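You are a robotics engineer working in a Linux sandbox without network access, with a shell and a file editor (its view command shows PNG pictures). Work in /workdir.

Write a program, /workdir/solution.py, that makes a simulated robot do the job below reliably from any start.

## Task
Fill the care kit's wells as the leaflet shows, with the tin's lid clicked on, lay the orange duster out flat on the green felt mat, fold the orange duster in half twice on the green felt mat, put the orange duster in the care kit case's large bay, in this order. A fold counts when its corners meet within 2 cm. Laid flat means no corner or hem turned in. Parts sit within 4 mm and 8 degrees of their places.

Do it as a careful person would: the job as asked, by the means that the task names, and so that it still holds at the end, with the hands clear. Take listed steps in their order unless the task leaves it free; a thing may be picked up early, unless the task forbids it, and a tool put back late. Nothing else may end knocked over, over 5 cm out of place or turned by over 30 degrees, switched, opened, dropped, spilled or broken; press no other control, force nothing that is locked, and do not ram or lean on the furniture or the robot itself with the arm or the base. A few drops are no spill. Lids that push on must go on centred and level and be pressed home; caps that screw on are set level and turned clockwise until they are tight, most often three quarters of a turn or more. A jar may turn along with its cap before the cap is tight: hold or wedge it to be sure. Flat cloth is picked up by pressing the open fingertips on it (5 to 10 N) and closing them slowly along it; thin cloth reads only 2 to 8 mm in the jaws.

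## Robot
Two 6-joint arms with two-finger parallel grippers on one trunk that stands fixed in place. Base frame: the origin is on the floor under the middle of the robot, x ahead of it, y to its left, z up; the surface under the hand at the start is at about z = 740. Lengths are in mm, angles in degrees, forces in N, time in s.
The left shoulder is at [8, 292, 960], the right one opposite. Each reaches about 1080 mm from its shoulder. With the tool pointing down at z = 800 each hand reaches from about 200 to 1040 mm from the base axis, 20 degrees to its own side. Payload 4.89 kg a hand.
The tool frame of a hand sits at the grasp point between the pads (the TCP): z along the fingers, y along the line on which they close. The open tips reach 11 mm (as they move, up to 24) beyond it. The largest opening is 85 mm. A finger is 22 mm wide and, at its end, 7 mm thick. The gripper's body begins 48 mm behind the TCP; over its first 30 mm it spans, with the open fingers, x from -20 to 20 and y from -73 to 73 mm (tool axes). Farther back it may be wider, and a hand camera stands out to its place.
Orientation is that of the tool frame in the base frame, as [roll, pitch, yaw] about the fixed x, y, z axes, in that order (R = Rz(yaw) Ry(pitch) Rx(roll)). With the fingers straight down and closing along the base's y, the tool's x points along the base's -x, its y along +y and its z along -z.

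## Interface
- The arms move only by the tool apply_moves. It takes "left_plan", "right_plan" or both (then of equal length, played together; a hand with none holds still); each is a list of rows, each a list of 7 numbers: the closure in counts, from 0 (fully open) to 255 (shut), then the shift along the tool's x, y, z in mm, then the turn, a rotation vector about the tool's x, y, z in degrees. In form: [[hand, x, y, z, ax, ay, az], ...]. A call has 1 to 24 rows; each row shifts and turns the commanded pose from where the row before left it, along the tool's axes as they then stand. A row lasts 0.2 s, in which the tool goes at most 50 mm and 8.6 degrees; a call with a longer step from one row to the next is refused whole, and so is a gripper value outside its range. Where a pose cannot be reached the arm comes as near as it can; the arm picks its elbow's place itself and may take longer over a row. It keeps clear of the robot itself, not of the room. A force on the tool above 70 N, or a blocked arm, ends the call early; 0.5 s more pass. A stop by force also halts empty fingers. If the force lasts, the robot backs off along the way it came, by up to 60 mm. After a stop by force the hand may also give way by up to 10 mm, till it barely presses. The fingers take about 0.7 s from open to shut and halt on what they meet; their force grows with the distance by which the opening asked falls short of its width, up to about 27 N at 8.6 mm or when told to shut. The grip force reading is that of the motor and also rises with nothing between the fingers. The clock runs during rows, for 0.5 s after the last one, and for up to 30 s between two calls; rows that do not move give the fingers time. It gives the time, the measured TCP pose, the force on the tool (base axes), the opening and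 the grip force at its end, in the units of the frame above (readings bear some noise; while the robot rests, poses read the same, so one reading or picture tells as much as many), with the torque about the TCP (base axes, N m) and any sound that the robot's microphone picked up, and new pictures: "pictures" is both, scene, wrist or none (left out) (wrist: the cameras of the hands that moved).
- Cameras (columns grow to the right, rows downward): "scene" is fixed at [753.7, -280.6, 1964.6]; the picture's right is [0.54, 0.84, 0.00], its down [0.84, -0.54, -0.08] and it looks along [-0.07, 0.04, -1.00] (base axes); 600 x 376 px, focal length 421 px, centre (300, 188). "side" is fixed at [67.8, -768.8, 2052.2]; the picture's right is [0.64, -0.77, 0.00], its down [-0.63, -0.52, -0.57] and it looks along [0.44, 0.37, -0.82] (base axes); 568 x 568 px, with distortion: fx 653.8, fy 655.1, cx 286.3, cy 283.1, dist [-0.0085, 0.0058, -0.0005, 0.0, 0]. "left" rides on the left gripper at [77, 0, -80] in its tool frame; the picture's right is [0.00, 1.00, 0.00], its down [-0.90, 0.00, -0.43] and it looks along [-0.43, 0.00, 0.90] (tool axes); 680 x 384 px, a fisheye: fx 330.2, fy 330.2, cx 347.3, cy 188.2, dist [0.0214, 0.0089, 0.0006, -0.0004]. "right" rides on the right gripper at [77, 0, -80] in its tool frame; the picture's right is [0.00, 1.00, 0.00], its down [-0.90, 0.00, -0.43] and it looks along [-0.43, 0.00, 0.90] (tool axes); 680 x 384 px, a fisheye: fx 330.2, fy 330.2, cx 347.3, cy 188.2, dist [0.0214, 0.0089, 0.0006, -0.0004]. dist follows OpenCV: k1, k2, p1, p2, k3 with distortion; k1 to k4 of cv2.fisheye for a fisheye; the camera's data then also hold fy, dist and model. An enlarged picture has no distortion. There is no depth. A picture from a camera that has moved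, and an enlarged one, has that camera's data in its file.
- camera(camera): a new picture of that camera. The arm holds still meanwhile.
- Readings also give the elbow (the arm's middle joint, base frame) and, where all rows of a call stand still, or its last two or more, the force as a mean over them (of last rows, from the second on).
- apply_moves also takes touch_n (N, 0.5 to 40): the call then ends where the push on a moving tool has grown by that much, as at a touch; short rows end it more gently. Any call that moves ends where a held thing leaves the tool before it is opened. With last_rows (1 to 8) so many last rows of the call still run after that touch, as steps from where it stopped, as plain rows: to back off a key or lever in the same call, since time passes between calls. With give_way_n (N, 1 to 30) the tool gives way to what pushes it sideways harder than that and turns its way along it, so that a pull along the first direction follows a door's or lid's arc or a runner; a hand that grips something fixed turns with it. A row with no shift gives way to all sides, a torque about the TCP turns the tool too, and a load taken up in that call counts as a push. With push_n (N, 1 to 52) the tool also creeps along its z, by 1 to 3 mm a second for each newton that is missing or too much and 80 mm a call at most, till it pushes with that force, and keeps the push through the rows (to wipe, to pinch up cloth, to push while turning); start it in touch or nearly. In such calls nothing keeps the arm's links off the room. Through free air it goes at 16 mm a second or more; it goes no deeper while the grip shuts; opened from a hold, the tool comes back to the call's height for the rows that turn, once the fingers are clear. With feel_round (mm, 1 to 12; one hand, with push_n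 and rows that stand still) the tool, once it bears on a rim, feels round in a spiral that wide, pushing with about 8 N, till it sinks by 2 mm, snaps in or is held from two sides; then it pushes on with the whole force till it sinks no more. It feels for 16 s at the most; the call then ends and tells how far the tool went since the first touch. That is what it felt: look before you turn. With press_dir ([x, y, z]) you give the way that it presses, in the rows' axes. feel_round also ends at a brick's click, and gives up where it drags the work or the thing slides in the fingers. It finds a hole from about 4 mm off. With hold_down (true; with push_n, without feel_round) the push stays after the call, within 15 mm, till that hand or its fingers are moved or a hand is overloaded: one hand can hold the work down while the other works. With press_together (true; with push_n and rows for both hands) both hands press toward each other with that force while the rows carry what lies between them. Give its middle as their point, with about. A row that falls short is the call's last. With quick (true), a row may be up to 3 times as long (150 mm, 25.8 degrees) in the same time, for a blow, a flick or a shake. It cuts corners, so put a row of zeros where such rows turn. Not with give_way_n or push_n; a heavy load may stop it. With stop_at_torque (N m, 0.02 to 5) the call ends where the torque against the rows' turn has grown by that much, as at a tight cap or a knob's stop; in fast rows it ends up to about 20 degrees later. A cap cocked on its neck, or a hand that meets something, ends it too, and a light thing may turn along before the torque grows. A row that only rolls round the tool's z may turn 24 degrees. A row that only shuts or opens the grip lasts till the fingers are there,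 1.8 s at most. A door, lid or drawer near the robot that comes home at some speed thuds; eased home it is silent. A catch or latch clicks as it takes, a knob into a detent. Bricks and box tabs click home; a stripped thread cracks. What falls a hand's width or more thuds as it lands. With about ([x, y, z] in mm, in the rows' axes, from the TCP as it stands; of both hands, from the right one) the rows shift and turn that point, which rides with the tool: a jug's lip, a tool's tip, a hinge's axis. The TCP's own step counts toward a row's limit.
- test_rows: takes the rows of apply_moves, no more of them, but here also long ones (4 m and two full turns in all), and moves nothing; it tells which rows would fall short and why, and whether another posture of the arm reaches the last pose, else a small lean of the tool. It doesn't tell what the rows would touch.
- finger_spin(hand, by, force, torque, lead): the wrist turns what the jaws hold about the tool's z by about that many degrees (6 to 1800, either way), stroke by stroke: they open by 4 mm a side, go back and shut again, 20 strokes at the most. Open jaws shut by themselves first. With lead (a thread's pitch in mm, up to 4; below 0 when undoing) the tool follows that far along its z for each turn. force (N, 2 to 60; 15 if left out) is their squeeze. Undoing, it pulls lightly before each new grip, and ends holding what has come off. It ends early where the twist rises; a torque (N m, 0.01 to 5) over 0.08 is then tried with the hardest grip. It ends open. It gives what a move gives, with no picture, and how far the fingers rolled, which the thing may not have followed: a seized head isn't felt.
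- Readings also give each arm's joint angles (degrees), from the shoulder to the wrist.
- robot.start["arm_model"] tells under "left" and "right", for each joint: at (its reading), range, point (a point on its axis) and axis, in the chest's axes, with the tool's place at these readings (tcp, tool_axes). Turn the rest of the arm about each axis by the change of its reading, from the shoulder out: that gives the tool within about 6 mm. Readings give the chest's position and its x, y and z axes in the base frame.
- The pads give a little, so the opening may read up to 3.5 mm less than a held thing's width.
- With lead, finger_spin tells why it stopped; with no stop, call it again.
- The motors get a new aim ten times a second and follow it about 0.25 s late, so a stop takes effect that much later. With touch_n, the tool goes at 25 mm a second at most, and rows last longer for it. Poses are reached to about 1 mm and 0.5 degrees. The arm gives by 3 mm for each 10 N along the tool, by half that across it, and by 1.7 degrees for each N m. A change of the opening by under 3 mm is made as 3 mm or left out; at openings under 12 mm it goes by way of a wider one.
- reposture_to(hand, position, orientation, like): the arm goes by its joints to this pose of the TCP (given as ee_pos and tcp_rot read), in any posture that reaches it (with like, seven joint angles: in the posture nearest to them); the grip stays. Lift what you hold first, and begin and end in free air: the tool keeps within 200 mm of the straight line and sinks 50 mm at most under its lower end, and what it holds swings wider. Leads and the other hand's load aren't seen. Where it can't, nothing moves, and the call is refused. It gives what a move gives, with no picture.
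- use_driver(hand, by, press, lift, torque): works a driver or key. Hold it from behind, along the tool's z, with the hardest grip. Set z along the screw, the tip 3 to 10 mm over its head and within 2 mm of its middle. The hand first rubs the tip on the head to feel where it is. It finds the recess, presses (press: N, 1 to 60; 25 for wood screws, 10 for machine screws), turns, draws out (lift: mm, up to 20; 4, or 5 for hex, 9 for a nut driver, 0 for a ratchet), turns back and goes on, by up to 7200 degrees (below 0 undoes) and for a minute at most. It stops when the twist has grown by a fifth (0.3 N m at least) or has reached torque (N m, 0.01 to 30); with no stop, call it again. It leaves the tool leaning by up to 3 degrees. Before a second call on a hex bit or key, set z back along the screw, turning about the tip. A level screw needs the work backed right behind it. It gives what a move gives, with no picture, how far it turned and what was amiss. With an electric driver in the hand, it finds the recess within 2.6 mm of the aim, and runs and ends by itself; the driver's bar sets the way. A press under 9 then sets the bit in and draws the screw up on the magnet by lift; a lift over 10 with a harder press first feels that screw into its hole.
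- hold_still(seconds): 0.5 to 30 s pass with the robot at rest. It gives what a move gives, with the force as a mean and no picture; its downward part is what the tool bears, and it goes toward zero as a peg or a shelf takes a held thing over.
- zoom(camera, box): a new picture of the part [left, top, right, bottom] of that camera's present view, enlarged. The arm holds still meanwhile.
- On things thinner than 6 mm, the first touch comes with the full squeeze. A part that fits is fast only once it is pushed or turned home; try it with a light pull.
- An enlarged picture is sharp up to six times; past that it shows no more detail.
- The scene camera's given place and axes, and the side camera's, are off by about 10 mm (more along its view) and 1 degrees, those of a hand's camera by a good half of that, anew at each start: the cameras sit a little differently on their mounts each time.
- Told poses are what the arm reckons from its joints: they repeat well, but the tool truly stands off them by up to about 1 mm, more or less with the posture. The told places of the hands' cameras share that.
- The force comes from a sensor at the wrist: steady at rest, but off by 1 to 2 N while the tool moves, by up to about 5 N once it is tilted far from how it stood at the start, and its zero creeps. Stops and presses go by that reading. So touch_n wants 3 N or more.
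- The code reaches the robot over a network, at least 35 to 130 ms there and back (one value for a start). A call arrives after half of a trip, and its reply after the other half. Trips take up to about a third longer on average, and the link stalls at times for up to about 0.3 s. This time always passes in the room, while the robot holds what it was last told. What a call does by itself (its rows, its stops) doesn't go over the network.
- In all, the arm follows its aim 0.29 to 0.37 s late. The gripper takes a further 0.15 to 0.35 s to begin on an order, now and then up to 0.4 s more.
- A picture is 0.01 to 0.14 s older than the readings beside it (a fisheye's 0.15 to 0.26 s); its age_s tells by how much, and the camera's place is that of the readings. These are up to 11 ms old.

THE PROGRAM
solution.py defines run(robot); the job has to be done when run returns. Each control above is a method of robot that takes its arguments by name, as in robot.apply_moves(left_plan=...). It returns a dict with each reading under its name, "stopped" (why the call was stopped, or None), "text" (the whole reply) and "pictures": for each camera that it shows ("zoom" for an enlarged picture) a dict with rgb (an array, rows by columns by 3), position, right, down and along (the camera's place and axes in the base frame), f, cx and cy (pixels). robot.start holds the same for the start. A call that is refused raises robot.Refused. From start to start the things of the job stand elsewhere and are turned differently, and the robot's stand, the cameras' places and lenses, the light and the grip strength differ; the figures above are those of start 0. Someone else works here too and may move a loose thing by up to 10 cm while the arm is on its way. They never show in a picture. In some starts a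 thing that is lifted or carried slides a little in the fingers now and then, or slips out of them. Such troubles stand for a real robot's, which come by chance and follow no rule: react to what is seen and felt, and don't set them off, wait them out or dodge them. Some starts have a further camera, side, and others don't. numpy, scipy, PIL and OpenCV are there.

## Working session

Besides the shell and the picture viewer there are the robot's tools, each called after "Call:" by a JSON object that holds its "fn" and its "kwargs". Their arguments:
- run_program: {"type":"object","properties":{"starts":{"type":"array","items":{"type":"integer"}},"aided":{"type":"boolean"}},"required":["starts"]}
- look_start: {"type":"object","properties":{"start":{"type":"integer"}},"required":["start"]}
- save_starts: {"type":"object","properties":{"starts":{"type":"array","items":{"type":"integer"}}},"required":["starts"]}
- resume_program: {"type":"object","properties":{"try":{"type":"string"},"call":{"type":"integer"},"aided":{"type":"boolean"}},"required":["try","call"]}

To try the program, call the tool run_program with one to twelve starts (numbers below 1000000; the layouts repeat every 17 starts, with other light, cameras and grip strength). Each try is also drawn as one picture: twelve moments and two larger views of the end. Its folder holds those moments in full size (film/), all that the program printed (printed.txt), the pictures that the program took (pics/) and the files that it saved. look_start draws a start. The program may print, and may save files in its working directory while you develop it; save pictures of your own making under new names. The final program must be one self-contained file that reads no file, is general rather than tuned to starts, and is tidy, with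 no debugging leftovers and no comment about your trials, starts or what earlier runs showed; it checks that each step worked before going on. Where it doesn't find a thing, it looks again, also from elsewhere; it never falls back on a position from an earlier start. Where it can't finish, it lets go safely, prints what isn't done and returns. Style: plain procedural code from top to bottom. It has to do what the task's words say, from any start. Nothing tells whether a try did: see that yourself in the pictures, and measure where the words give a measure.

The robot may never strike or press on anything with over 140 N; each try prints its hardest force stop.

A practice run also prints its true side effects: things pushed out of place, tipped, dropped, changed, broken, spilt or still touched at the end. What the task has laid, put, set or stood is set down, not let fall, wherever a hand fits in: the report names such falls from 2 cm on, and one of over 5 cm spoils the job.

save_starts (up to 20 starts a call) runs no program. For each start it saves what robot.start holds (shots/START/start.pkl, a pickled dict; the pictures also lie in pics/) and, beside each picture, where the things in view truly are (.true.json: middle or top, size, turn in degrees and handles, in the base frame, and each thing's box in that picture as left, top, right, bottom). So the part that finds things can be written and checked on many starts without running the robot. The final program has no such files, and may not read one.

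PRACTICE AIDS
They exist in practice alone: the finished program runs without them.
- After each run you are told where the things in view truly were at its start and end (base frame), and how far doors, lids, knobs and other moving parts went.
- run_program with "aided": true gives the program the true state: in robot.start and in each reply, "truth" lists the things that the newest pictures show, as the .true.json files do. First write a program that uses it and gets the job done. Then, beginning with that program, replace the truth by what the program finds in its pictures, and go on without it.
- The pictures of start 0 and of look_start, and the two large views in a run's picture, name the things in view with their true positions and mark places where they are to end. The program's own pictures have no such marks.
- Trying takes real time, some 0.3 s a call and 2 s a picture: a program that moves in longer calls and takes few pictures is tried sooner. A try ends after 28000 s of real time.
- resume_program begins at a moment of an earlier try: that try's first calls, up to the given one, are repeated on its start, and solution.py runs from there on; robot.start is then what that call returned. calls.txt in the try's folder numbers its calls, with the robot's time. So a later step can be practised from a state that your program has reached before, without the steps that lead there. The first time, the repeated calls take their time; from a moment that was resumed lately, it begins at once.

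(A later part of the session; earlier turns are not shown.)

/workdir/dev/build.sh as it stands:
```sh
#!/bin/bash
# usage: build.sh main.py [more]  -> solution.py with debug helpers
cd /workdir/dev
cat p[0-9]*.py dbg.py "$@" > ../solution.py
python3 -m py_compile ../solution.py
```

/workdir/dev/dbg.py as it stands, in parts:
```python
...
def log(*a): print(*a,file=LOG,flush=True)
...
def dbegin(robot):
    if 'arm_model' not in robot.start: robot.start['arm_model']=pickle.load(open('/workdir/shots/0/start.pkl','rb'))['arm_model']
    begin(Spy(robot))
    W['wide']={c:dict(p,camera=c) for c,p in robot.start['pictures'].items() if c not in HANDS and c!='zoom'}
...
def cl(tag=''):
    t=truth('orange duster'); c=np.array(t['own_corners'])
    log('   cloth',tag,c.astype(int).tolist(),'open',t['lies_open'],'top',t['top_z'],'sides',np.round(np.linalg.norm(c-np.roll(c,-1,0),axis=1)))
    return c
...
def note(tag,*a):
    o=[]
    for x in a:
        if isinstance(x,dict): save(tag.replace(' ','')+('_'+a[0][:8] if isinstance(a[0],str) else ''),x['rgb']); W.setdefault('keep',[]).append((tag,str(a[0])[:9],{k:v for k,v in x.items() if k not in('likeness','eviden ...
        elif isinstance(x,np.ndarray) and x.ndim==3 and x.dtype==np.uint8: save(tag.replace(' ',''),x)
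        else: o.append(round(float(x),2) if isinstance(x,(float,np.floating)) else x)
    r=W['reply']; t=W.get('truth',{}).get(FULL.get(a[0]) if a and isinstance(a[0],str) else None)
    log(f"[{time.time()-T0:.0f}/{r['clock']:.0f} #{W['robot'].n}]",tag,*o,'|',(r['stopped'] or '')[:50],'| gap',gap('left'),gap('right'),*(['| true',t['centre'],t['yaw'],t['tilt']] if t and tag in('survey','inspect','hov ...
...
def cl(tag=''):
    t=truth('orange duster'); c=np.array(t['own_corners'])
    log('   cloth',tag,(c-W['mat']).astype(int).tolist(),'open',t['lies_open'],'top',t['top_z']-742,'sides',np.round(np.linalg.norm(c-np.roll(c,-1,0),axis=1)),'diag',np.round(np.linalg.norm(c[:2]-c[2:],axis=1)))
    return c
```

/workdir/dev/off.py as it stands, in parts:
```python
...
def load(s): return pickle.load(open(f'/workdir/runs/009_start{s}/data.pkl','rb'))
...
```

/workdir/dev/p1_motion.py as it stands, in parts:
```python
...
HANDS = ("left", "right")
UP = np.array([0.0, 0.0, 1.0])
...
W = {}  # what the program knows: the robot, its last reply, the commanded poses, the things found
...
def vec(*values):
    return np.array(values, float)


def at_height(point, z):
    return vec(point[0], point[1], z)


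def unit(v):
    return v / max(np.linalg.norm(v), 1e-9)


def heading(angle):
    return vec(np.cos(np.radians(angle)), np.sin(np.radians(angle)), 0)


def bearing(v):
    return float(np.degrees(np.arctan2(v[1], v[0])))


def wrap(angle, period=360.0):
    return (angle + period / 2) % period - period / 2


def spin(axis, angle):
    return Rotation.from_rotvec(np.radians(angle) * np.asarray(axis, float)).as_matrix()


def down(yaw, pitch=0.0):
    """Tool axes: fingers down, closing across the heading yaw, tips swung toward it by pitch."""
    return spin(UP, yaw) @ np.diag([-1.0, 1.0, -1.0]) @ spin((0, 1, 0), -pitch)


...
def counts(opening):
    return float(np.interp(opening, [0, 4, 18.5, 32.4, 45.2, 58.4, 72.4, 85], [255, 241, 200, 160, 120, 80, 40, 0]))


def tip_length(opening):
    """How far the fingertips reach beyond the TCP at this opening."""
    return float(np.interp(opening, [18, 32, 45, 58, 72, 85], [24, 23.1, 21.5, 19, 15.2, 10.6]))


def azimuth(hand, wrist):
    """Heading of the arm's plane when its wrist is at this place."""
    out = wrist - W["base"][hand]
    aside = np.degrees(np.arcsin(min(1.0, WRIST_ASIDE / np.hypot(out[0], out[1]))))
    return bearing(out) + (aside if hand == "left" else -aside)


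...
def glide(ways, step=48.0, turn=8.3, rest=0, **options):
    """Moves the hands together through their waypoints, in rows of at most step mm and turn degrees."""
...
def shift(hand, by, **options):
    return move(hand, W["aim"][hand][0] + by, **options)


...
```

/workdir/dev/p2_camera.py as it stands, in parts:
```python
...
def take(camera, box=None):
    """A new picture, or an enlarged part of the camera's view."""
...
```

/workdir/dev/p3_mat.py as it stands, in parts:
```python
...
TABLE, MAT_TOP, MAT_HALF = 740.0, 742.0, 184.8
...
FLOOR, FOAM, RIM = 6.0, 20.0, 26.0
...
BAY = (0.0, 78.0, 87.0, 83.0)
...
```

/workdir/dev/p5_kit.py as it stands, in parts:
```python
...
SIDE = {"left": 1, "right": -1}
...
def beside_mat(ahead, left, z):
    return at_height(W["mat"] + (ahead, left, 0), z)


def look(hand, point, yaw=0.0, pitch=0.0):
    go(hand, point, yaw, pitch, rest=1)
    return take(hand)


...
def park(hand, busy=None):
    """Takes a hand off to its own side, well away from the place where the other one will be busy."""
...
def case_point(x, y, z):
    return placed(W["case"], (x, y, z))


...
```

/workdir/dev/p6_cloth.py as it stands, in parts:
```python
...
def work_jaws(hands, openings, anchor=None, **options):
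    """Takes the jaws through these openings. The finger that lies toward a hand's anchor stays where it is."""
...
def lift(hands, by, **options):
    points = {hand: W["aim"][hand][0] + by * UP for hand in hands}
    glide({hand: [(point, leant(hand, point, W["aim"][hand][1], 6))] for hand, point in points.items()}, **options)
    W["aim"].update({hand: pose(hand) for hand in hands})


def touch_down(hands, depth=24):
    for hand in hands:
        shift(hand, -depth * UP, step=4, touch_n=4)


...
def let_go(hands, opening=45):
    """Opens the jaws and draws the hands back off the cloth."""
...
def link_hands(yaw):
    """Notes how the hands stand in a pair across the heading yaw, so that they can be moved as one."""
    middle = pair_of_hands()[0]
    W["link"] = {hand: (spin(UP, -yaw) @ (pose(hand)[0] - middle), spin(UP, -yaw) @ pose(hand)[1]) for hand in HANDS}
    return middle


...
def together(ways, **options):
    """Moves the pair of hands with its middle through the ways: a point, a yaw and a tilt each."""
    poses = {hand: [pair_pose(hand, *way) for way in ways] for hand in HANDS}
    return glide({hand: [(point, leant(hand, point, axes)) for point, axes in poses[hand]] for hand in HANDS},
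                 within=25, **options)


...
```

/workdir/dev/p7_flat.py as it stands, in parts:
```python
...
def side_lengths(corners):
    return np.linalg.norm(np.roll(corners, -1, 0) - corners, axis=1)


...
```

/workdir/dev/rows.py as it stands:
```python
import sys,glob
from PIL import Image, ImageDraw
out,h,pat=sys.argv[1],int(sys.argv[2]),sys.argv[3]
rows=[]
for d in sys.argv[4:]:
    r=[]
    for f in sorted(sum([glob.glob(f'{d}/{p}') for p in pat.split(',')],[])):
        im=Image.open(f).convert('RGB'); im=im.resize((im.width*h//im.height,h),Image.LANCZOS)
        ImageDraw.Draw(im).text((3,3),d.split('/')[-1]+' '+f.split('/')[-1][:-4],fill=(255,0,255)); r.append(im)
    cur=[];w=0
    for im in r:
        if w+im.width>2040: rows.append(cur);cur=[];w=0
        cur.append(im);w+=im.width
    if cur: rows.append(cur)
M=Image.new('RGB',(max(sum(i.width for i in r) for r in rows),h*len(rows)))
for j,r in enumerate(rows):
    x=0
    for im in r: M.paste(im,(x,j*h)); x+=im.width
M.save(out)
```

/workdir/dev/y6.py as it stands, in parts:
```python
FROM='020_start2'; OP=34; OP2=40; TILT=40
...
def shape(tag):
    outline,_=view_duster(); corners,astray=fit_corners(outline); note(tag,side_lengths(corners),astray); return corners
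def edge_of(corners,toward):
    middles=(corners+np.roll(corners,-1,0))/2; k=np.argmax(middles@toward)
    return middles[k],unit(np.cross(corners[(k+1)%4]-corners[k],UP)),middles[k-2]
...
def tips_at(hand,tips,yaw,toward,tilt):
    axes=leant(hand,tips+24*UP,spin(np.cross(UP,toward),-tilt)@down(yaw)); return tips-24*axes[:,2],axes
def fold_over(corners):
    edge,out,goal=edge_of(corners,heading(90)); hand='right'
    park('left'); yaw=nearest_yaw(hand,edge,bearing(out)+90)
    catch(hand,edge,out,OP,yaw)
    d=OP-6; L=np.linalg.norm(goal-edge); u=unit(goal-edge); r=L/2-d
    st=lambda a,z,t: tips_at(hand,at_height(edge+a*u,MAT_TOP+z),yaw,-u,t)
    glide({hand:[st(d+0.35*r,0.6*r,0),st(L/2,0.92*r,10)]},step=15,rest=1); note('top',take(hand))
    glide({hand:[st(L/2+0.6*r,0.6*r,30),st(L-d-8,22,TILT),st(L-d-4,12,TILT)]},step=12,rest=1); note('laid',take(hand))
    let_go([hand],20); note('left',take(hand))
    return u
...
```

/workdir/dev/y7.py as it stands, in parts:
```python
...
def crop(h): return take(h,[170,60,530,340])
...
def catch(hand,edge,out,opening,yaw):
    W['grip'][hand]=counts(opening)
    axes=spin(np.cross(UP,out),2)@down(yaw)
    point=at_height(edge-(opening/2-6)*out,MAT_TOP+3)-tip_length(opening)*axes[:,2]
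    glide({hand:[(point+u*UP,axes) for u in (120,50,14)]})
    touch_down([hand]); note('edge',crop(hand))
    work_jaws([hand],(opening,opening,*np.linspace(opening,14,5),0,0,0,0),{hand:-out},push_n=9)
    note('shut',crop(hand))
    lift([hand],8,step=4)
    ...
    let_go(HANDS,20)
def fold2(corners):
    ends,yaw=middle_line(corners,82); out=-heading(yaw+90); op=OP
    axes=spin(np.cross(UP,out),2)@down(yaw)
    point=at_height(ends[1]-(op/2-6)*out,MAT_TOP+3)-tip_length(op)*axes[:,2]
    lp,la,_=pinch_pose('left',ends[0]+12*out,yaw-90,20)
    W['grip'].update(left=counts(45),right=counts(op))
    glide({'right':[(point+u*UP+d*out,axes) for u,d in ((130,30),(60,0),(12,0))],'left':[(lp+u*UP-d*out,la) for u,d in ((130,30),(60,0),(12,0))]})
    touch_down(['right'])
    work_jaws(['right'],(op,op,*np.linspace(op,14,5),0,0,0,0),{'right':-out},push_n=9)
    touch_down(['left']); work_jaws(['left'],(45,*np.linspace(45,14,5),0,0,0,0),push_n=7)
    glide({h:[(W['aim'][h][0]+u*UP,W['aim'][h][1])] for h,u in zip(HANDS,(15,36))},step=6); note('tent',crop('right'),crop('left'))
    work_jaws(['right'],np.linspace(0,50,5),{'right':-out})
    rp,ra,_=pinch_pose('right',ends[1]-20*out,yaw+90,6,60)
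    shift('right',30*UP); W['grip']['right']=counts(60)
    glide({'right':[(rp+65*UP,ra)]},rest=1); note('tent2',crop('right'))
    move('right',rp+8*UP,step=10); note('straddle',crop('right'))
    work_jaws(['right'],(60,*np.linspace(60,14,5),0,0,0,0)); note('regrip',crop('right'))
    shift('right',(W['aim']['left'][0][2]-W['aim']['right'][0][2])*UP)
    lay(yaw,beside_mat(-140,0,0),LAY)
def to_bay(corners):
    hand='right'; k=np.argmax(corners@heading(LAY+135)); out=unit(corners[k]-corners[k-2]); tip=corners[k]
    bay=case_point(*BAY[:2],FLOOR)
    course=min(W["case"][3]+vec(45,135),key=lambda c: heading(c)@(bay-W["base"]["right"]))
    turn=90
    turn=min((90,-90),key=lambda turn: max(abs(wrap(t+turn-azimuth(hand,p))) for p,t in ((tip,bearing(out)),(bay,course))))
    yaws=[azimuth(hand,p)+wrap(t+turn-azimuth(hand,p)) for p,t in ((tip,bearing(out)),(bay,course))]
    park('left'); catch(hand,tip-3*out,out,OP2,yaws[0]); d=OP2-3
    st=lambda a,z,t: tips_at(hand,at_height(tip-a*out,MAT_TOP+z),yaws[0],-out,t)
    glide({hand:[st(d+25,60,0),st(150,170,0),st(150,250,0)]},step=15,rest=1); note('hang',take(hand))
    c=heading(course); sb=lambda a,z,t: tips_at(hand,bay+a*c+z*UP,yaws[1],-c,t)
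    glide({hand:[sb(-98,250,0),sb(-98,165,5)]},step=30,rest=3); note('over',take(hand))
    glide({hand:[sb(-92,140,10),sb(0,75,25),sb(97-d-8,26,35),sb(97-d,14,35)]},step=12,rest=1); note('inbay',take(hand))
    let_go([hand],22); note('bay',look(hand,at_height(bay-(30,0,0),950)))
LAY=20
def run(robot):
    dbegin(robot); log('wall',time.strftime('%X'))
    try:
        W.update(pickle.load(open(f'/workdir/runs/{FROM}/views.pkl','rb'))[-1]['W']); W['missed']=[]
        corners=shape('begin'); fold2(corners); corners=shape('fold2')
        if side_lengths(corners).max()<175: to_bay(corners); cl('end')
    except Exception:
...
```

View /workdir/pics/a.png

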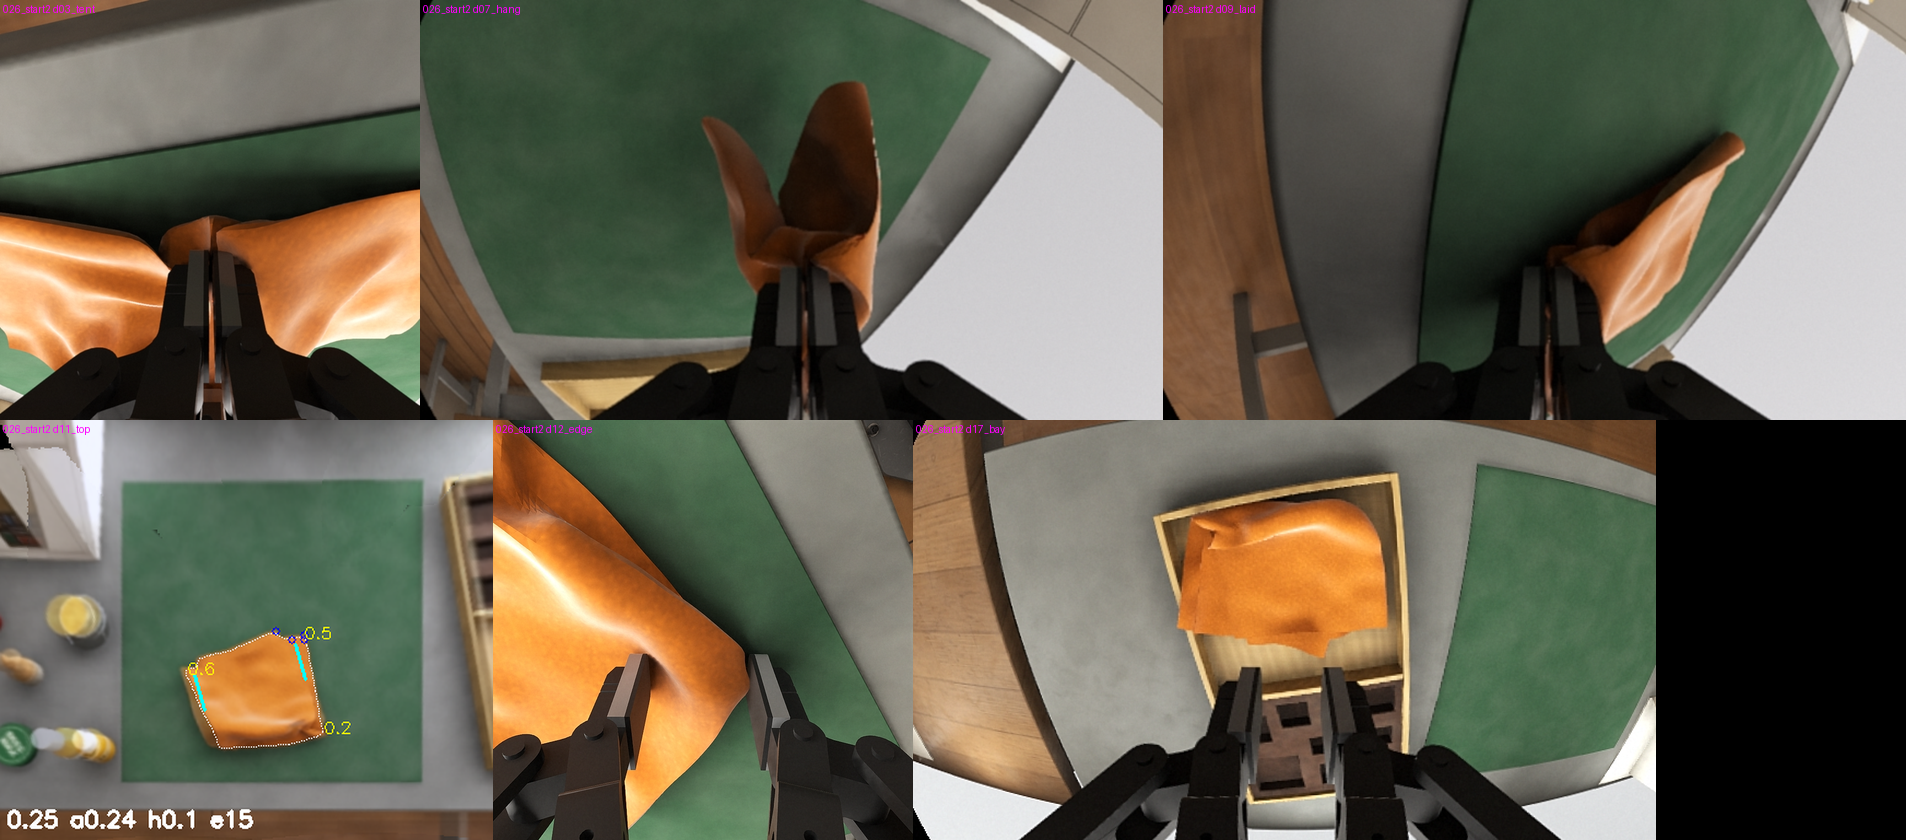

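```bash
cd /workdir/dev; python3 - <<'EOF'
s=open('y7.py').read()
s=s.replace("ends[0]+12*out,yaw-90,20","ends[0]+4*out,yaw-90,20")
s=s.replace("work_jaws(['right'],(60,*np.linspace(60,14,5),0,0,0,0)); note","W['grip']['right']=255.0; shift('right',UP,step=0.2); note")
s=s.replace("; note('straddle',crop('right'))","").replace("heading(LAY+135)","heading(LAY-45)").replace("OP2=40","OP2=52")
s=s.replace("catch(hand,tip-3*out,out,OP2,yaws[0]); d=OP2-3","catch(hand,tip,out,OP2,yaws[0]); d=OP2-6")
s=s.replace("[sb(-98,250,0),sb(-98,165,5)]","[sb(-98,250,0),sb(-90,160,5)]").replace("sb(-92,140,10),sb(0,75,25)","sb(-88,135,10),sb(-10,75,25)")
open('y7.py','w').write(s)
EOF
./build.sh y7.py
```

```text
(no output)
```

Call:
{"fn": "resume_program", "kwargs": {"try": "022_start2", "call": 108, "aided": true}}

```text
start 2: the program ran to its end; ended at 262 s after 32 calls; force stops 0; side effects: none; picture: runs/027_start2/film.png
truly, at the start (base frame, mm): care kit case middle [733.0, -458.0, 753.0], turned 100.0 degrees; beeswax tin middle [724.0, 96.0, 755.0], turned -99.0 degrees; buffing brush middle [666.0, 419.0, 755.0], turned -101.0 degrees; leather oil bottle middle [575.0, 79.0, 778.0], turned 21.0 degrees; leather dye bottle middle [731.0, 216.0, 774.0], turned 112.0 degrees; wool dauber middle [668.0, 167.0, 766.0], turned -107.0 degrees; edge slicker middle [546.0, 371.0, 754.0], turned 119.0 degrees; suede eraser middle [636.0, 263.0, 757.0], turned 163.0 degrees; beeswax tin lid middle [580.0, 184.0, 744.0], turned -143.0 degrees; orange duster middle [633.0, 24.0, 759.0], its own corners [[569.0, 42.0, 743.0], [619.0, 11.0, 744.0], [628.0, -45.0, 748.0], [617.0, 138.0, 741.0]], 27% lying open; green felt mat top [720.0, -130.0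, 742.0], turned -90.0 degrees; care kit case's large bay top [656.0, -471.0, 746.0], turned 100.0 degrees
truly, at the end (base frame, mm): care kit case middle [733.0, -458.0, 753.0], turned 100.0 degrees; beeswax tin middle [724.0, 96.0, 755.0], turned -99.0 degrees; buffing brush middle [666.0, 419.0, 755.0], turned -101.0 degrees; leather oil bottle middle [575.0, 79.0, 778.0], turned 21.0 degrees; leather dye bottle middle [731.0, 216.0, 774.0], turned 112.0 degrees; wool dauber middle [668.0, 167.0, 766.0], turned -107.0 degrees; edge slicker middle [546.0, 371.0, 754.0], turned 119.0 degrees; suede eraser middle [636.0, 263.0, 757.0], turned 163.0 degrees; beeswax tin lid middle [580.0, 184.0, 744.0], turned -143.0 degrees; orange duster middle [653.0, -94.0, 754.0], its own corners [[651.0, -30.0, 746.0], [731.0, -167.0, 743.0], [718.0, -181.0, 743.0], [662.0, -116.0, 743.0]], 29% lying open; green felt mat top [720.0, -130.0, 742.0], turned -90.0 degrees; care kit case's large bay top [656.0, -471.0, 746.0], turned 100.0 degrees
```

```bash
cd /workdir; d=$(ls -d runs/* | tail -1); cat $d/log.txt | cut -c1-200; python3 dev/rows.py pics/a.png 250 'd0[2-9]*.png,d1*.png' $d
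```

```text
wall 22:59:07
   cloth  [[-5, 147, 1], [-4, 145, 3], [-57, -120, 7], [-48, -119, 1]] open 0.51 top 10.0 sides [  3. 271.  11. 270.] diag [273. 269.]
[8/210 #4] begin [135.  275.5 136.1 274.9] 5.68 |  | gap 85.1 85.1
[69/226 #12] tent |  | gap 1.5 3.2
[110/232 #16] tent2 |  | gap 1.5 60.4
[185/241 #19] regrip |  | gap 1.5 2.9
[238/247 #23] hang |  | gap 1.5 2.9
[275/252 #26] laid |  | gap 1.5 2.9
   cloth  [[-69, 99, 4], [10, -37, 1], [-2, -51, 1], [-58, 13, 1]] open 0.29 top 36.0 sides [159.  19.  86.  87.] diag [165.  86.]
[298/262 #32] fold2 [123.6 138.5 215.1 146. ] 42.13 |  | gap 85.1 85.1
wall 23:04:04
```

View /workdir/pics/a.png

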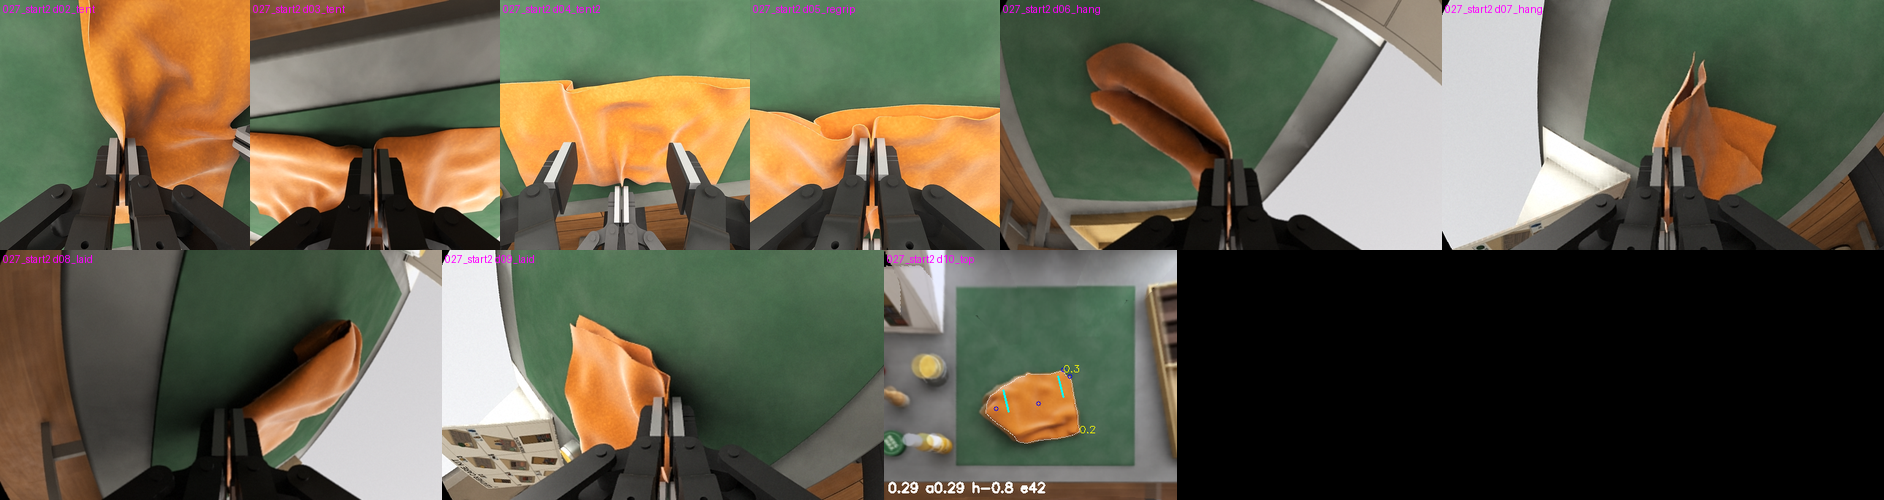

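```bash
cd /workdir/dev; python3 - <<'EOF'
s=open('y6.py').read()
head=s[:s.index('def fold_over')]
open('y8.py','w').write(head+'''
def fold2(corners):
    edge,out,goal=edge_of(corners,heading(90)); yaw=bearing(out); op=OP; d=op-6; L=np.linalg.norm(goal-edge)
    half=side_lengths(corners).min()/2-17; ways={}
    for h in HANDS:
        axes=spin(np.cross(UP,out),2)@down(yaw-90*SIDE[h],9)
        point=at_height(edge+SIDE[h]*half*heading(yaw+90)-(op/2-6)*out,MAT_TOP+4)-tip_length(op)*axes[:,2]
        ways[h]=[(point+u*UP+s*SIDE[h]*heading(yaw+90),axes) for u,s in ((130,30),(60,0),(12,0))]; W['grip'][h]=counts(op)
    glide(ways); touch_down(HANDS); note('edge',crop('left'),crop('right'))
    work_jaws(HANDS,(op,op,*np.linspace(op,14,5),0,0,0,0),{h:-out for h in HANDS},push_n=9)
    lift(HANDS,10,step=4); note('shut',crop('left'),crop('right'))
    m=link_hands(yaw); Z=MAT_TOP+24
    st=lambda x,z,t=0:(beside_mat(x,20,Z+z),0,t)
    together([(at_height(m-60*out,Z+110),yaw,0),(at_height(m-110*out,Z+270),yaw,0),st(-175,270)],step=25,rest=4); note('hang',take('left'),take('right'))
    together([st(-110,225),st(15,100)],step=15,rest=2); note('half',take('left'),take('right')); c=cl('half')-W['mat']
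    x=np.sort(c[np.argsort(c[:,2])[:2],0]).mean()+d; x0=x-d+L/2
    together([st(x0-25,98,10),st((x0+x)/2-18,62,28),st(x+8,24,TILT),st(x+4,12,TILT)],step=12,rest=1); note('laid',x,take('left'),take('right'))
    let_go(HANDS,20)
def to_bay(corners):
    hand='right'; k=np.argmax(corners@heading(-135)); out=unit(corners[k]-corners[k-2]); tip=corners[k]
    bay=case_point(*BAY[:2],FLOOR)
    course=min(W["case"][3]+vec(45,135),key=lambda c: heading(c)@(bay-W["base"]["right"]))
    legs=((tip,bearing(out)),(bay,course+180))
    turn=min((90,-90),key=lambda turn: max(abs(wrap(t+turn-azimuth(hand,p))) for p,t in legs))
    yaws=[azimuth(hand,p)+wrap(t+turn-azimuth(hand,p)) for p,t in legs]
    park('left'); catch(hand,tip,out,OP2,yaws[0]); d=OP2-6
    st=lambda a,z,t: tips_at(hand,at_height(tip-a*out,MAT_TOP+z),yaws[0],-out,t)
    glide({hand:[st(d+25,60,0),st(150,170,0),st(150,250,0)]},step=15,rest=1); note('hang',take(hand))
    c=heading(course); sb=lambda a,z,t: tips_at(hand,bay+a*c+z*UP,yaws[1],-c,t)
    glide({hand:[sb(-90,250,0),sb(-85,160,5)]},step=30,rest=3); note('over',take(hand))
    glide({hand:[sb(-70,130,10),sb(-5,72,25),sb(97-d-8,26,35),sb(97-d,14,35)]},step=12,rest=1); note('inbay',take(hand))
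    let_go([hand],22); note('bay',look(hand,at_height(bay-(30,0,0),950)))
OP2=50
def run(robot):
    dbegin(robot); log('wall',time.strftime('%X'))
    try:
        W.update(pickle.load(open(f'/workdir/runs/{FROM}/views.pkl','rb'))[-1]['W']); W['missed']=[]
        corners=shape('begin'); fold2(corners); corners=shape('fold2')
        if side_lengths(corners).max()<175: to_bay(corners); cl('end')
    except Exception:
        import traceback; log(traceback.format_exc())
    log('wall',time.strftime('%X'))
''')
EOF
./build.sh y8.py
```

```text
(no output)
```

Call:
{"fn": "resume_program", "kwargs": {"try": "022_start2", "call": 108, "aided": true}}

```text
start 2: the program ran to its end; ended at 282 s after 46 calls; force stops 0; side effects: none; picture: runs/028_start2/film.png
truly, at the start (base frame, mm): care kit case middle [733.0, -458.0, 753.0], turned 100.0 degrees; beeswax tin middle [724.0, 96.0, 755.0], turned -99.0 degrees; buffing brush middle [666.0, 419.0, 755.0], turned -101.0 degrees; leather oil bottle middle [575.0, 79.0, 778.0], turned 21.0 degrees; leather dye bottle middle [731.0, 216.0, 774.0], turned 112.0 degrees; wool dauber middle [668.0, 167.0, 766.0], turned -107.0 degrees; edge slicker middle [546.0, 371.0, 754.0], turned 119.0 degrees; suede eraser middle [636.0, 263.0, 757.0], turned 163.0 degrees; beeswax tin lid middle [580.0, 184.0, 744.0], turned -143.0 degrees; orange duster middle [633.0, 24.0, 759.0], its own corners [[569.0, 42.0, 743.0], [619.0, 11.0, 744.0], [628.0, -45.0, 748.0], [617.0, 138.0, 741.0]], 27% lying open; green felt mat top [720.0, -130.0, 742.0], turned -90.0 degrees; care kit case's large bay top [656.0, -471.0, 746.0], turned 100.0 degrees
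truly, at the end (base frame, mm): care kit case middle [733.0, -458.0, 753.0], turned 100.0 degrees; beeswax tin middle [724.0, 96.0, 755.0], turned -99.0 degrees; buffing brush middle [666.0, 419.0, 755.0], turned -101.0 degrees; leather oil bottle middle [570.0, 81.0, 778.0], turned 21.0 degrees; leather dye bottle middle [731.0, 216.0, 774.0], turned 112.0 degrees; wool dauber middle [668.0, 167.0, 766.0], turned -107.0 degrees; edge slicker middle [546.0, 371.0, 754.0], turned 119.0 degrees; suede eraser middle [636.0, 263.0, 757.0], turned 163.0 degrees; beeswax tin lid middle [580.0, 184.0, 744.0], turned -143.0 degrees; orange duster middle [675.0, -511.0, 764.0], its own corners [[695.0, -498.0, 751.0], [598.0, -417.0, 747.0], [605.0, -430.0, 764.0], [704.0, -543.0, 750.0]], 27% lying open; green felt mat top [720.0, -130.0, 742.0], turned -90.0 degrees; care kit case's large bay top [656.0, -471.0, 746.0], turned 100.0 degrees; kit leaflet middle [907.0, 290.0, 873.0], turned -92.0 degrees
```

```bash
cd /workdir; d=$(ls -d runs/* | tail -1); cat $d/log.txt | cut -c1-200; python3 dev/rows.py pics/a.png 250 'd0[2-9]*.png,d1*.png' $d
```

```text
wall 23:06:16
   cloth  [[-5, 147, 1], [-4, 145, 3], [-57, -120, 7], [-48, -119, 1]] open 0.51 top 10.0 sides [  3. 271.  11. 270.] diag [273. 269.]
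[8/210 #4] begin [134.2 275.3 135.6 275.1] 5.18 |  | gap 85.1 85.1
[31/219 #9] edge | stopped in row 5 (right hand): the force on the to | gap 33.2 33.2
[59/223 #13] shut |  | gap 3.2 3.2
[103/230 #17] hang |  | gap 3.2 3.2
[133/236 #20] half |  | gap 3.2 3.2
   cloth half [[15, -48, 98], [15, -49, 104], [-152, -45, 6], [-144, -49, 1]] open 0.32 top 115.0 sides [  6. 195.  10. 187.] diag [192. 190.]
[168/240 #23] laid -120.35 |  | gap 3.2 3.2
   cloth  [[-108, -48, 19], [-125, -45, 20], [-152, -44, 6], [-144, -49, 1]] open 0.27 top 20.0 sides [17. 30. 11. 40.] diag [46. 27.]
[192/249 #29] fold2 [150.1 138.7 143.1 135.1] 6.45 |  | gap 85.1 85.1
[207/256 #33] edge | stopped in row 6 (right hand): the force on the to | gap 85.1 50.4
[225/259 #35] shut |  | gap 85.1 2.1
[254/265 #38] hang |  | gap 85.1 2.1
[276/270 #40] over |  | gap 85.1 2.1
[309/275 #42] inbay |  | gap 85.1 2.1
[328/282 #46] bay |  | gap 85.1 21.3
   cloth end [[-25, -368, 9], [-122, -287, 5], [-115, -300, 22], [-16, -413, 8]] open 0.27 top 59.0 sides [126.  23. 151.  46.] diag [114. 165.]
wall 23:11:43
```

View /workdir/pics/a.png

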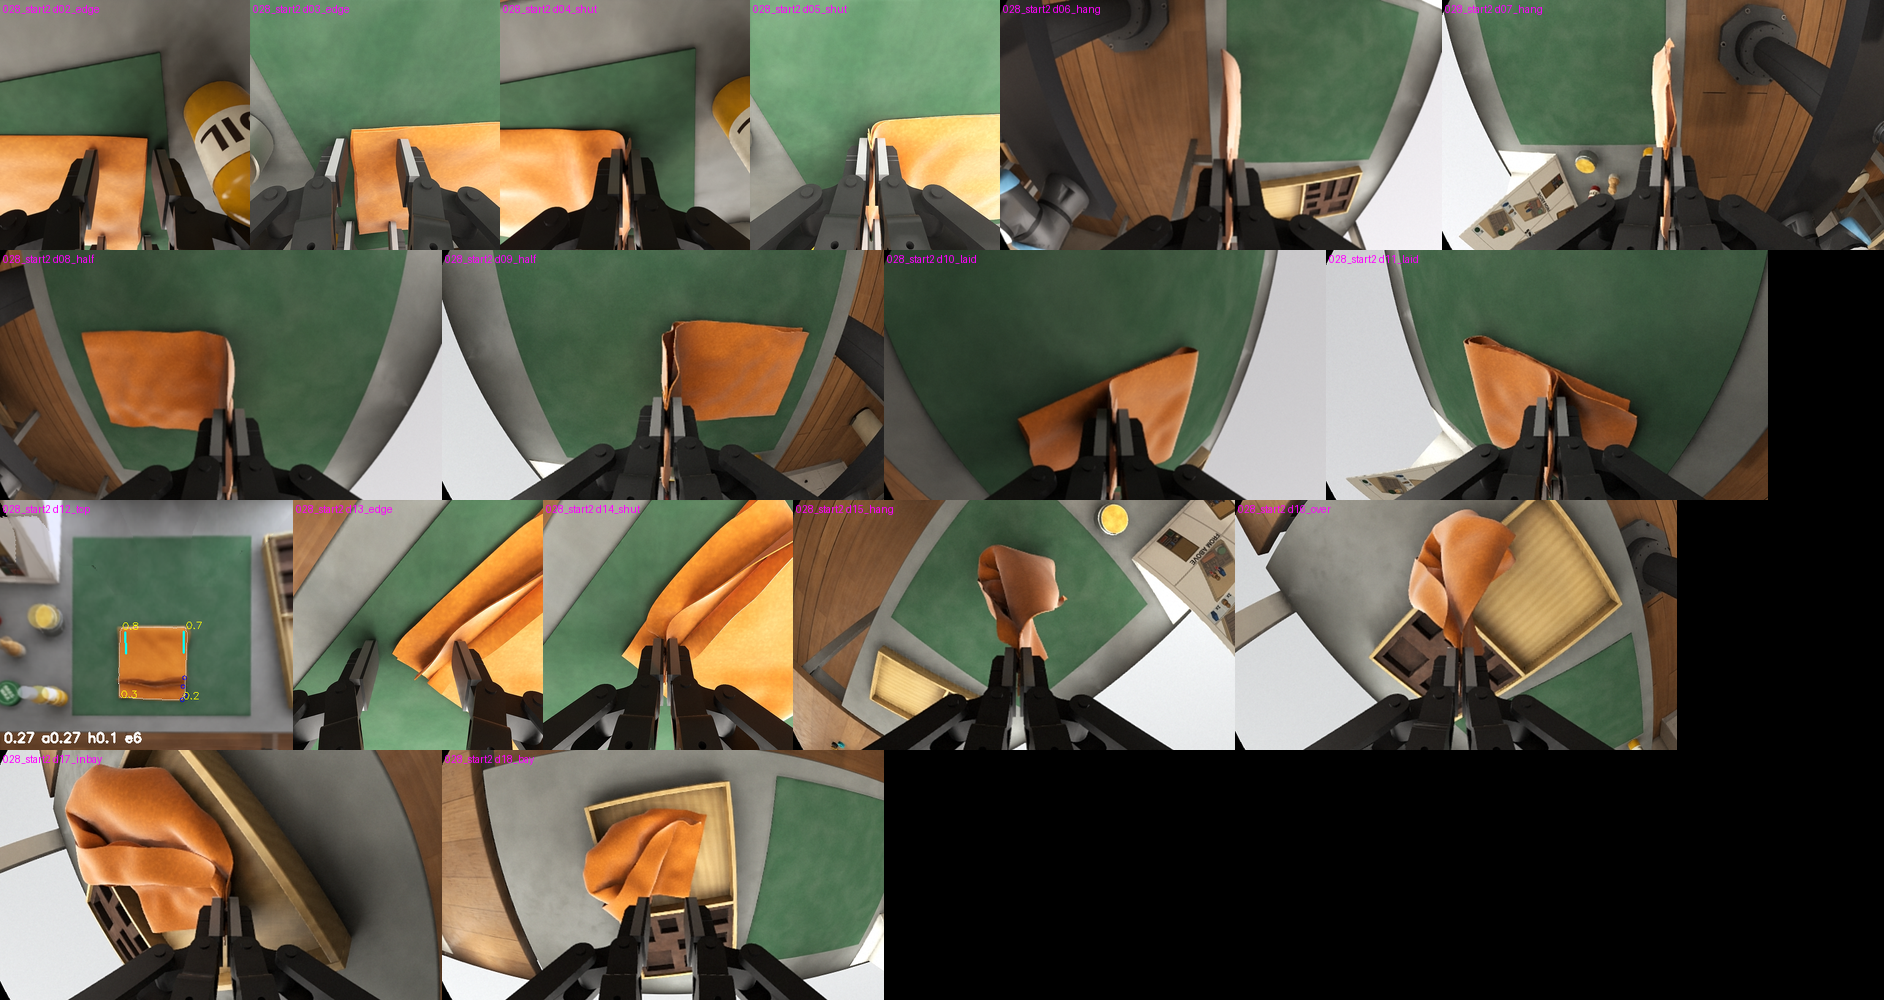

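```bash
cd /workdir/dev; python3 - <<'EOF'
s=open('y8.py').read()
s=s.replace("""together([st(x0-25,98,10),st((x0+x)/2-18,62,28),st(x+8,24,TILT),st(x+4,12,TILT)],step=12,rest=1); note('laid',x,take('left'),take('right'))
    let_go(HANDS,20)""","""together([st(x0-25,95),st((x0+x)/2-18,58),st(x+2,22),st(x-3,13)],step=12,rest=1); note('laid',x,crop('right')); cl()
    work_jaws(HANDS,(0,32,32),{h:vec(1,0,0) for h in HANDS}); note('open',crop('right')); cl()
    glide({h:[(W['aim'][h][0]+d,W['aim'][h][1]) for d in (vec(-40,0,-2),vec(-55,0,10),vec(-55,0,50))] for h in HANDS},step=10); note('wiped',crop('right')); cl()""")
s=s.replace("note('edge',crop('left'),crop('right'))","pass").replace("; note('shut',crop('left'),crop('right'))","").replace("; note('hang',take('left'),take('right'))","").replace("note('half',take('left'),take('right'))","note('half',take('right'))")
s=s.replace("axes=spin(np.cross(UP,out),2)@down(yaw)\n","axes=spin(np.cross(UP,out),8)@down(yaw)\n").replace("MAT_TOP+3)-tip","MAT_TOP+5)-tip")
open('y8.py','w').write(s)
EOF
./build.sh y8.py
```

```text
(no output)
```

Call:
{"fn": "resume_program", "kwargs": {"try": "022_start2", "call": 108, "aided": true}}

```text
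start 2: the program ran to its end; ended at 282 s after 40 calls; force stops 0; side effects: none; picture: runs/029_start2/film.png
truly, at the start (base frame, mm): care kit case middle [733.0, -458.0, 753.0], turned 100.0 degrees; beeswax tin middle [724.0, 96.0, 755.0], turned -99.0 degrees; buffing brush middle [666.0, 419.0, 755.0], turned -101.0 degrees; leather oil bottle middle [575.0, 79.0, 778.0], turned 21.0 degrees; leather dye bottle middle [731.0, 216.0, 774.0], turned 112.0 degrees; wool dauber middle [668.0, 167.0, 766.0], turned -107.0 degrees; edge slicker middle [546.0, 371.0, 754.0], turned 119.0 degrees; suede eraser middle [636.0, 263.0, 757.0], turned 163.0 degrees; beeswax tin lid middle [580.0, 184.0, 744.0], turned -143.0 degrees; orange duster middle [633.0, 24.0, 759.0], its own corners [[569.0, 42.0, 743.0], [619.0, 11.0, 744.0], [628.0, -45.0, 748.0], [617.0, 138.0, 741.0]], 27% lying open; green felt mat top [720.0, -130.0, 742.0], turned -90.0 degrees; care kit case's large bay top [656.0, -471.0, 746.0], turned 100.0 degrees
truly, at the end (base frame, mm): care kit case middle [733.0, -458.0, 753.0], turned 100.0 degrees; beeswax tin middle [724.0, 96.0, 755.0], turned -99.0 degrees; buffing brush middle [666.0, 419.0, 755.0], turned -101.0 degrees; leather oil bottle middle [570.0, 81.0, 778.0], turned 21.0 degrees; leather dye bottle middle [731.0, 216.0, 774.0], turned 112.0 degrees; wool dauber middle [668.0, 167.0, 766.0], turned -107.0 degrees; edge slicker middle [546.0, 371.0, 754.0], turned 119.0 degrees; suede eraser middle [636.0, 263.0, 757.0], turned 163.0 degrees; beeswax tin lid middle [580.0, 184.0, 744.0], turned -143.0 degrees; orange duster middle [677.0, -474.0, 761.0], its own corners [[577.0, -420.0, 751.0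], [591.0, -428.0, 757.0], [608.0, -438.0, 754.0], [807.0, -500.0, 784.0]], 31% lying open; green felt mat top [720.0, -130.0, 742.0], turned -90.0 degrees; care kit case's large bay top [656.0, -471.0, 746.0], turned 100.0 degrees; kit leaflet middle [907.0, 290.0, 873.0], turned -92.0 degrees
```

```bash
cd /workdir; d=$(ls -d runs/* | tail -1); cat $d/log.txt | cut -c1-200; python3 dev/rows.py pics/a.png 250 'd0[2-9]*.png,d1*.png' $d
```

```text
wall 23:13:57
   cloth  [[-5, 147, 1], [-4, 145, 3], [-57, -120, 7], [-48, -119, 1]] open 0.51 top 10.0 sides [  3. 271.  11. 270.] diag [273. 269.]
[8/210 #4] begin [134.2 275.3 135.6 275.1] 5.18 |  | gap 85.1 85.1
[129/234 #13] half |  | gap 3.2 2.9
   cloth half [[13, -43, 97], [14, -46, 104], [-153, -43, 7], [-149, -46, 1]] open 0.32 top 114.0 sides [  8. 194.   8. 189.] diag [190. 194.]
[167/238 #15] laid -123.35 |  | gap 3.2 3.2
   cloth  [[-126, -42, 11], [-126, -45, 18], [-156, -42, 6], [-149, -46, 1]] open 0.25 top 28.0 sides [ 8. 32.  9. 25.] diag [30. 29.]
[182/240 #17] open |  | gap 31.2 31.2
   cloth  [[-139, -44, 14], [-148, -38, 26], [-162, -41, 5], [-150, -46, 1]] open 0.26 top 26.0 sides [16. 25. 14. 17.] diag [25. 26.]
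[196/244 #19] wiped |  | gap 31.2 31.2
   cloth  [[-173, -49, 16], [-172, -46, 12], [-162, -41, 1], [-150, -46, 1]] open 0.28 top 18.0 sides [ 5. 16. 13. 28.] diag [20. 25.]
   cloth  [[-173, -49, 16], [-172, -46, 12], [-162, -41, 1], [-150, -46, 1]] open 0.28 top 18.0 sides [ 5. 16. 13. 28.] diag [20. 25.]
[204/248 #23] fold2 [141.  139.2 146.4 138.2] 7.42 |  | gap 84.7 85.1
[216/255 #27] edge | stopped in row 6 (right hand): the force on the to | gap 84.7 50.4
[230/258 #29] shut |  | gap 84.7 2.9
[257/265 #32] hang |  | gap 84.7 2.5
[283/270 #34] over |  | gap 84.7 2.9
[318/275 #36] inbay |  | gap 84.7 2.5
[335/282 #40] bay |  | gap 84.7 21.7
   cloth end [[-143, -290, 9], [-129, -298, 15], [-112, -308, 12], [86, -370, 42]] open 0.31 top 63.0 sides [ 17.  20. 211. 246.] diag [ 36. 229.]
wall 23:19:31
```

View /workdir/pics/a.png

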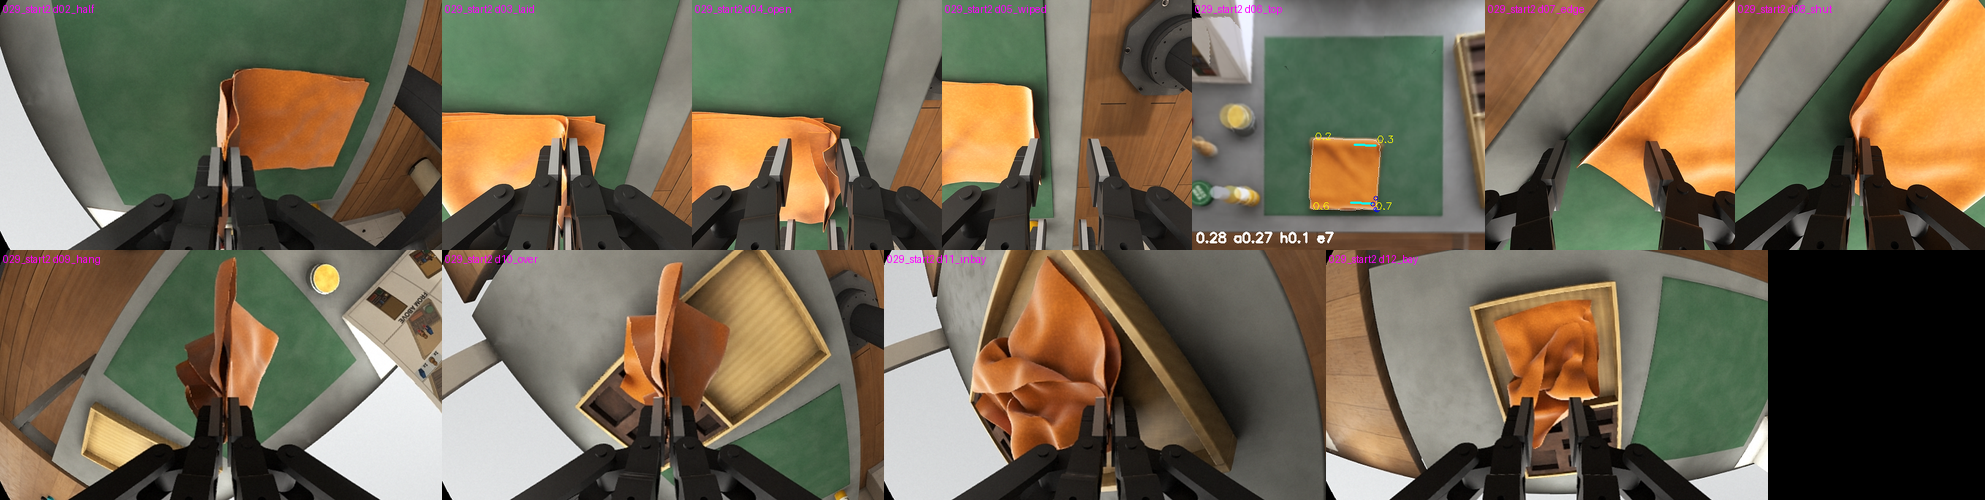

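```bash
cd /workdir/dev; cat y2.py; grep -l test_rows *.py old/*; d=$(grep -l test_rows ../runs/*/solution.py | tail -1); echo $d; head -c 1500 $(dirname $d)/log.txt; cat ../runs/029_start2/calls.txt | tail -3; python3 - <<'EOF'
import json,glob
for s in range(17):
    f=glob.glob(f'/workdir/shots/{s}/pics/*scene*.true.json')[0]; d=json.load(open(f)); d=d if isinstance(d,list) else d.get('things',d)
    t={x['name']:x for x in d}; m=t['green felt mat']['top']; c=t['care kit case']; b=t["care kit case's large bay"]
    print(s,m[:2],'case',[c['centre'][i]-m[i] for i in (0,1)],c['yaw'],'bay',b['top'][:2])
EOF
```

```text
ROUNDS=5
def ACROSS(): return W.get('odd',0)
def folds(corners):
    fold(corners,0,(0,0),beside_mat(-140,55,0),-18)
    outline,_=view_duster(); corners,astray=fit_corners(outline); note('fold1',side_lengths(corners),astray)
    fold(corners,72,(22,6),beside_mat(-75,-70,0),72)
    outline,_=view_duster(); corners,astray=fit_corners(outline); note('fold2',side_lengths(corners),astray)
def run(robot):
    resumed='arm_model' not in robot.start
    dbegin(robot); log('wall',time.strftime('%X'))
    try:
        if resumed:
            W.update(pickle.load(open('/workdir/runs/019_start6/views.pkl','rb'))[-1]['W']); W['missed']=[]
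            outline,_=view_duster(); corners,astray=fit_corners(outline)
        else:
            find_mat(robot); park('right'); calibrate('left'); park('left'); calibrate('right')
            t=truth('care kit case'); W['case']=vec(*t['centre'][:2],740,t['yaw'])
            W['odd']=int(round(W['mat'][0]/50))%2
            W['pitch']=dict(left=22,right=6)
            for h in HANDS: W['grip'][h]=counts(45)
            for yaw,span in ((0,240),(50,200),(50,110),(72,110),(72,85),(85,110),(0,240)):
                why=together([(beside_mat(-75,30,900),yaw,0)],span,True); note('pairtest',yaw,span,why,pair_of_hands()[1])
            corners=lay_flat()
        folds(corners)
    except Unfinished as e: log('UNFINISHED',e)
    except Exception:
        import traceback; log(traceback.format_exc())
    log('wall',time.strftime('%X'))

146 278.6 s apply_moves
147 281.5 s apply_moves
148 281.6 s camera
0 [720.0, -180.0] case [-51.0, -386.0] -158.0 bay [698.0, -639.0]
1 [520.0, 20.0] case [-16.0, -395.0] -80.0 bay [581.0, -361.0]
2 [720.0, -130.0] case [13.0, -328.0] 100.0 bay [656.0, -471.0]
3 [720.0, -230.0] case [-74.0, -314.0] 16.0 bay [625.0, -469.0]
4 [870.0, -180.0] case [-9.0, -364.0] -34.0 bay [905.0, -479.0]
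5 [770.0, -80.0] case [-26.0, -352.0] 19.0 bay [718.0, -359.0]
6 [670.0, -30.0] case [-4.0, -379.0] 151.0 bay [629.0, -478.0]
7 [820.0, -80.0] case [53.0, -379.0] -56.0 bay [938.0, -415.0]
8 [770.0, -30.0] case [-42.0, -327.0] -17.0 bay [751.0, -282.0]
9 [770.0, -180.0] case [-13.0, -416.0] -136.0 bay [811.0, -652.0]
10 [770.0, -130.0] case [4.0, -311.0] -133.0 bay [831.0, -494.0]
11 [670.0, -180.0] case [36.0, -328.0] -85.0 bay [784.0, -500.0]
12 [770.0, -30.0] case [68.0, -350.0] -68.0 bay [911.0, -351.0]
13 [870.0, -30.0] case [-27.0, -353.0] 20.0 bay [815.0, -309.0]
14 [720.0, -180.0] case [33.0, -349.0] -105.0 bay [828.0, -549.0]
15 [670.0, -80.0] case [28.0, -418.0] 117.0 bay [628.0, -534.0]
16 [720.0, -180.0] case [-5.0, -256.0] -79.0 bay [791.0, -421.0]dirname: missing operand
Try 'dirname --help' for more information.
head: cannot open '/log.txt' for reading: No such file or directory
```

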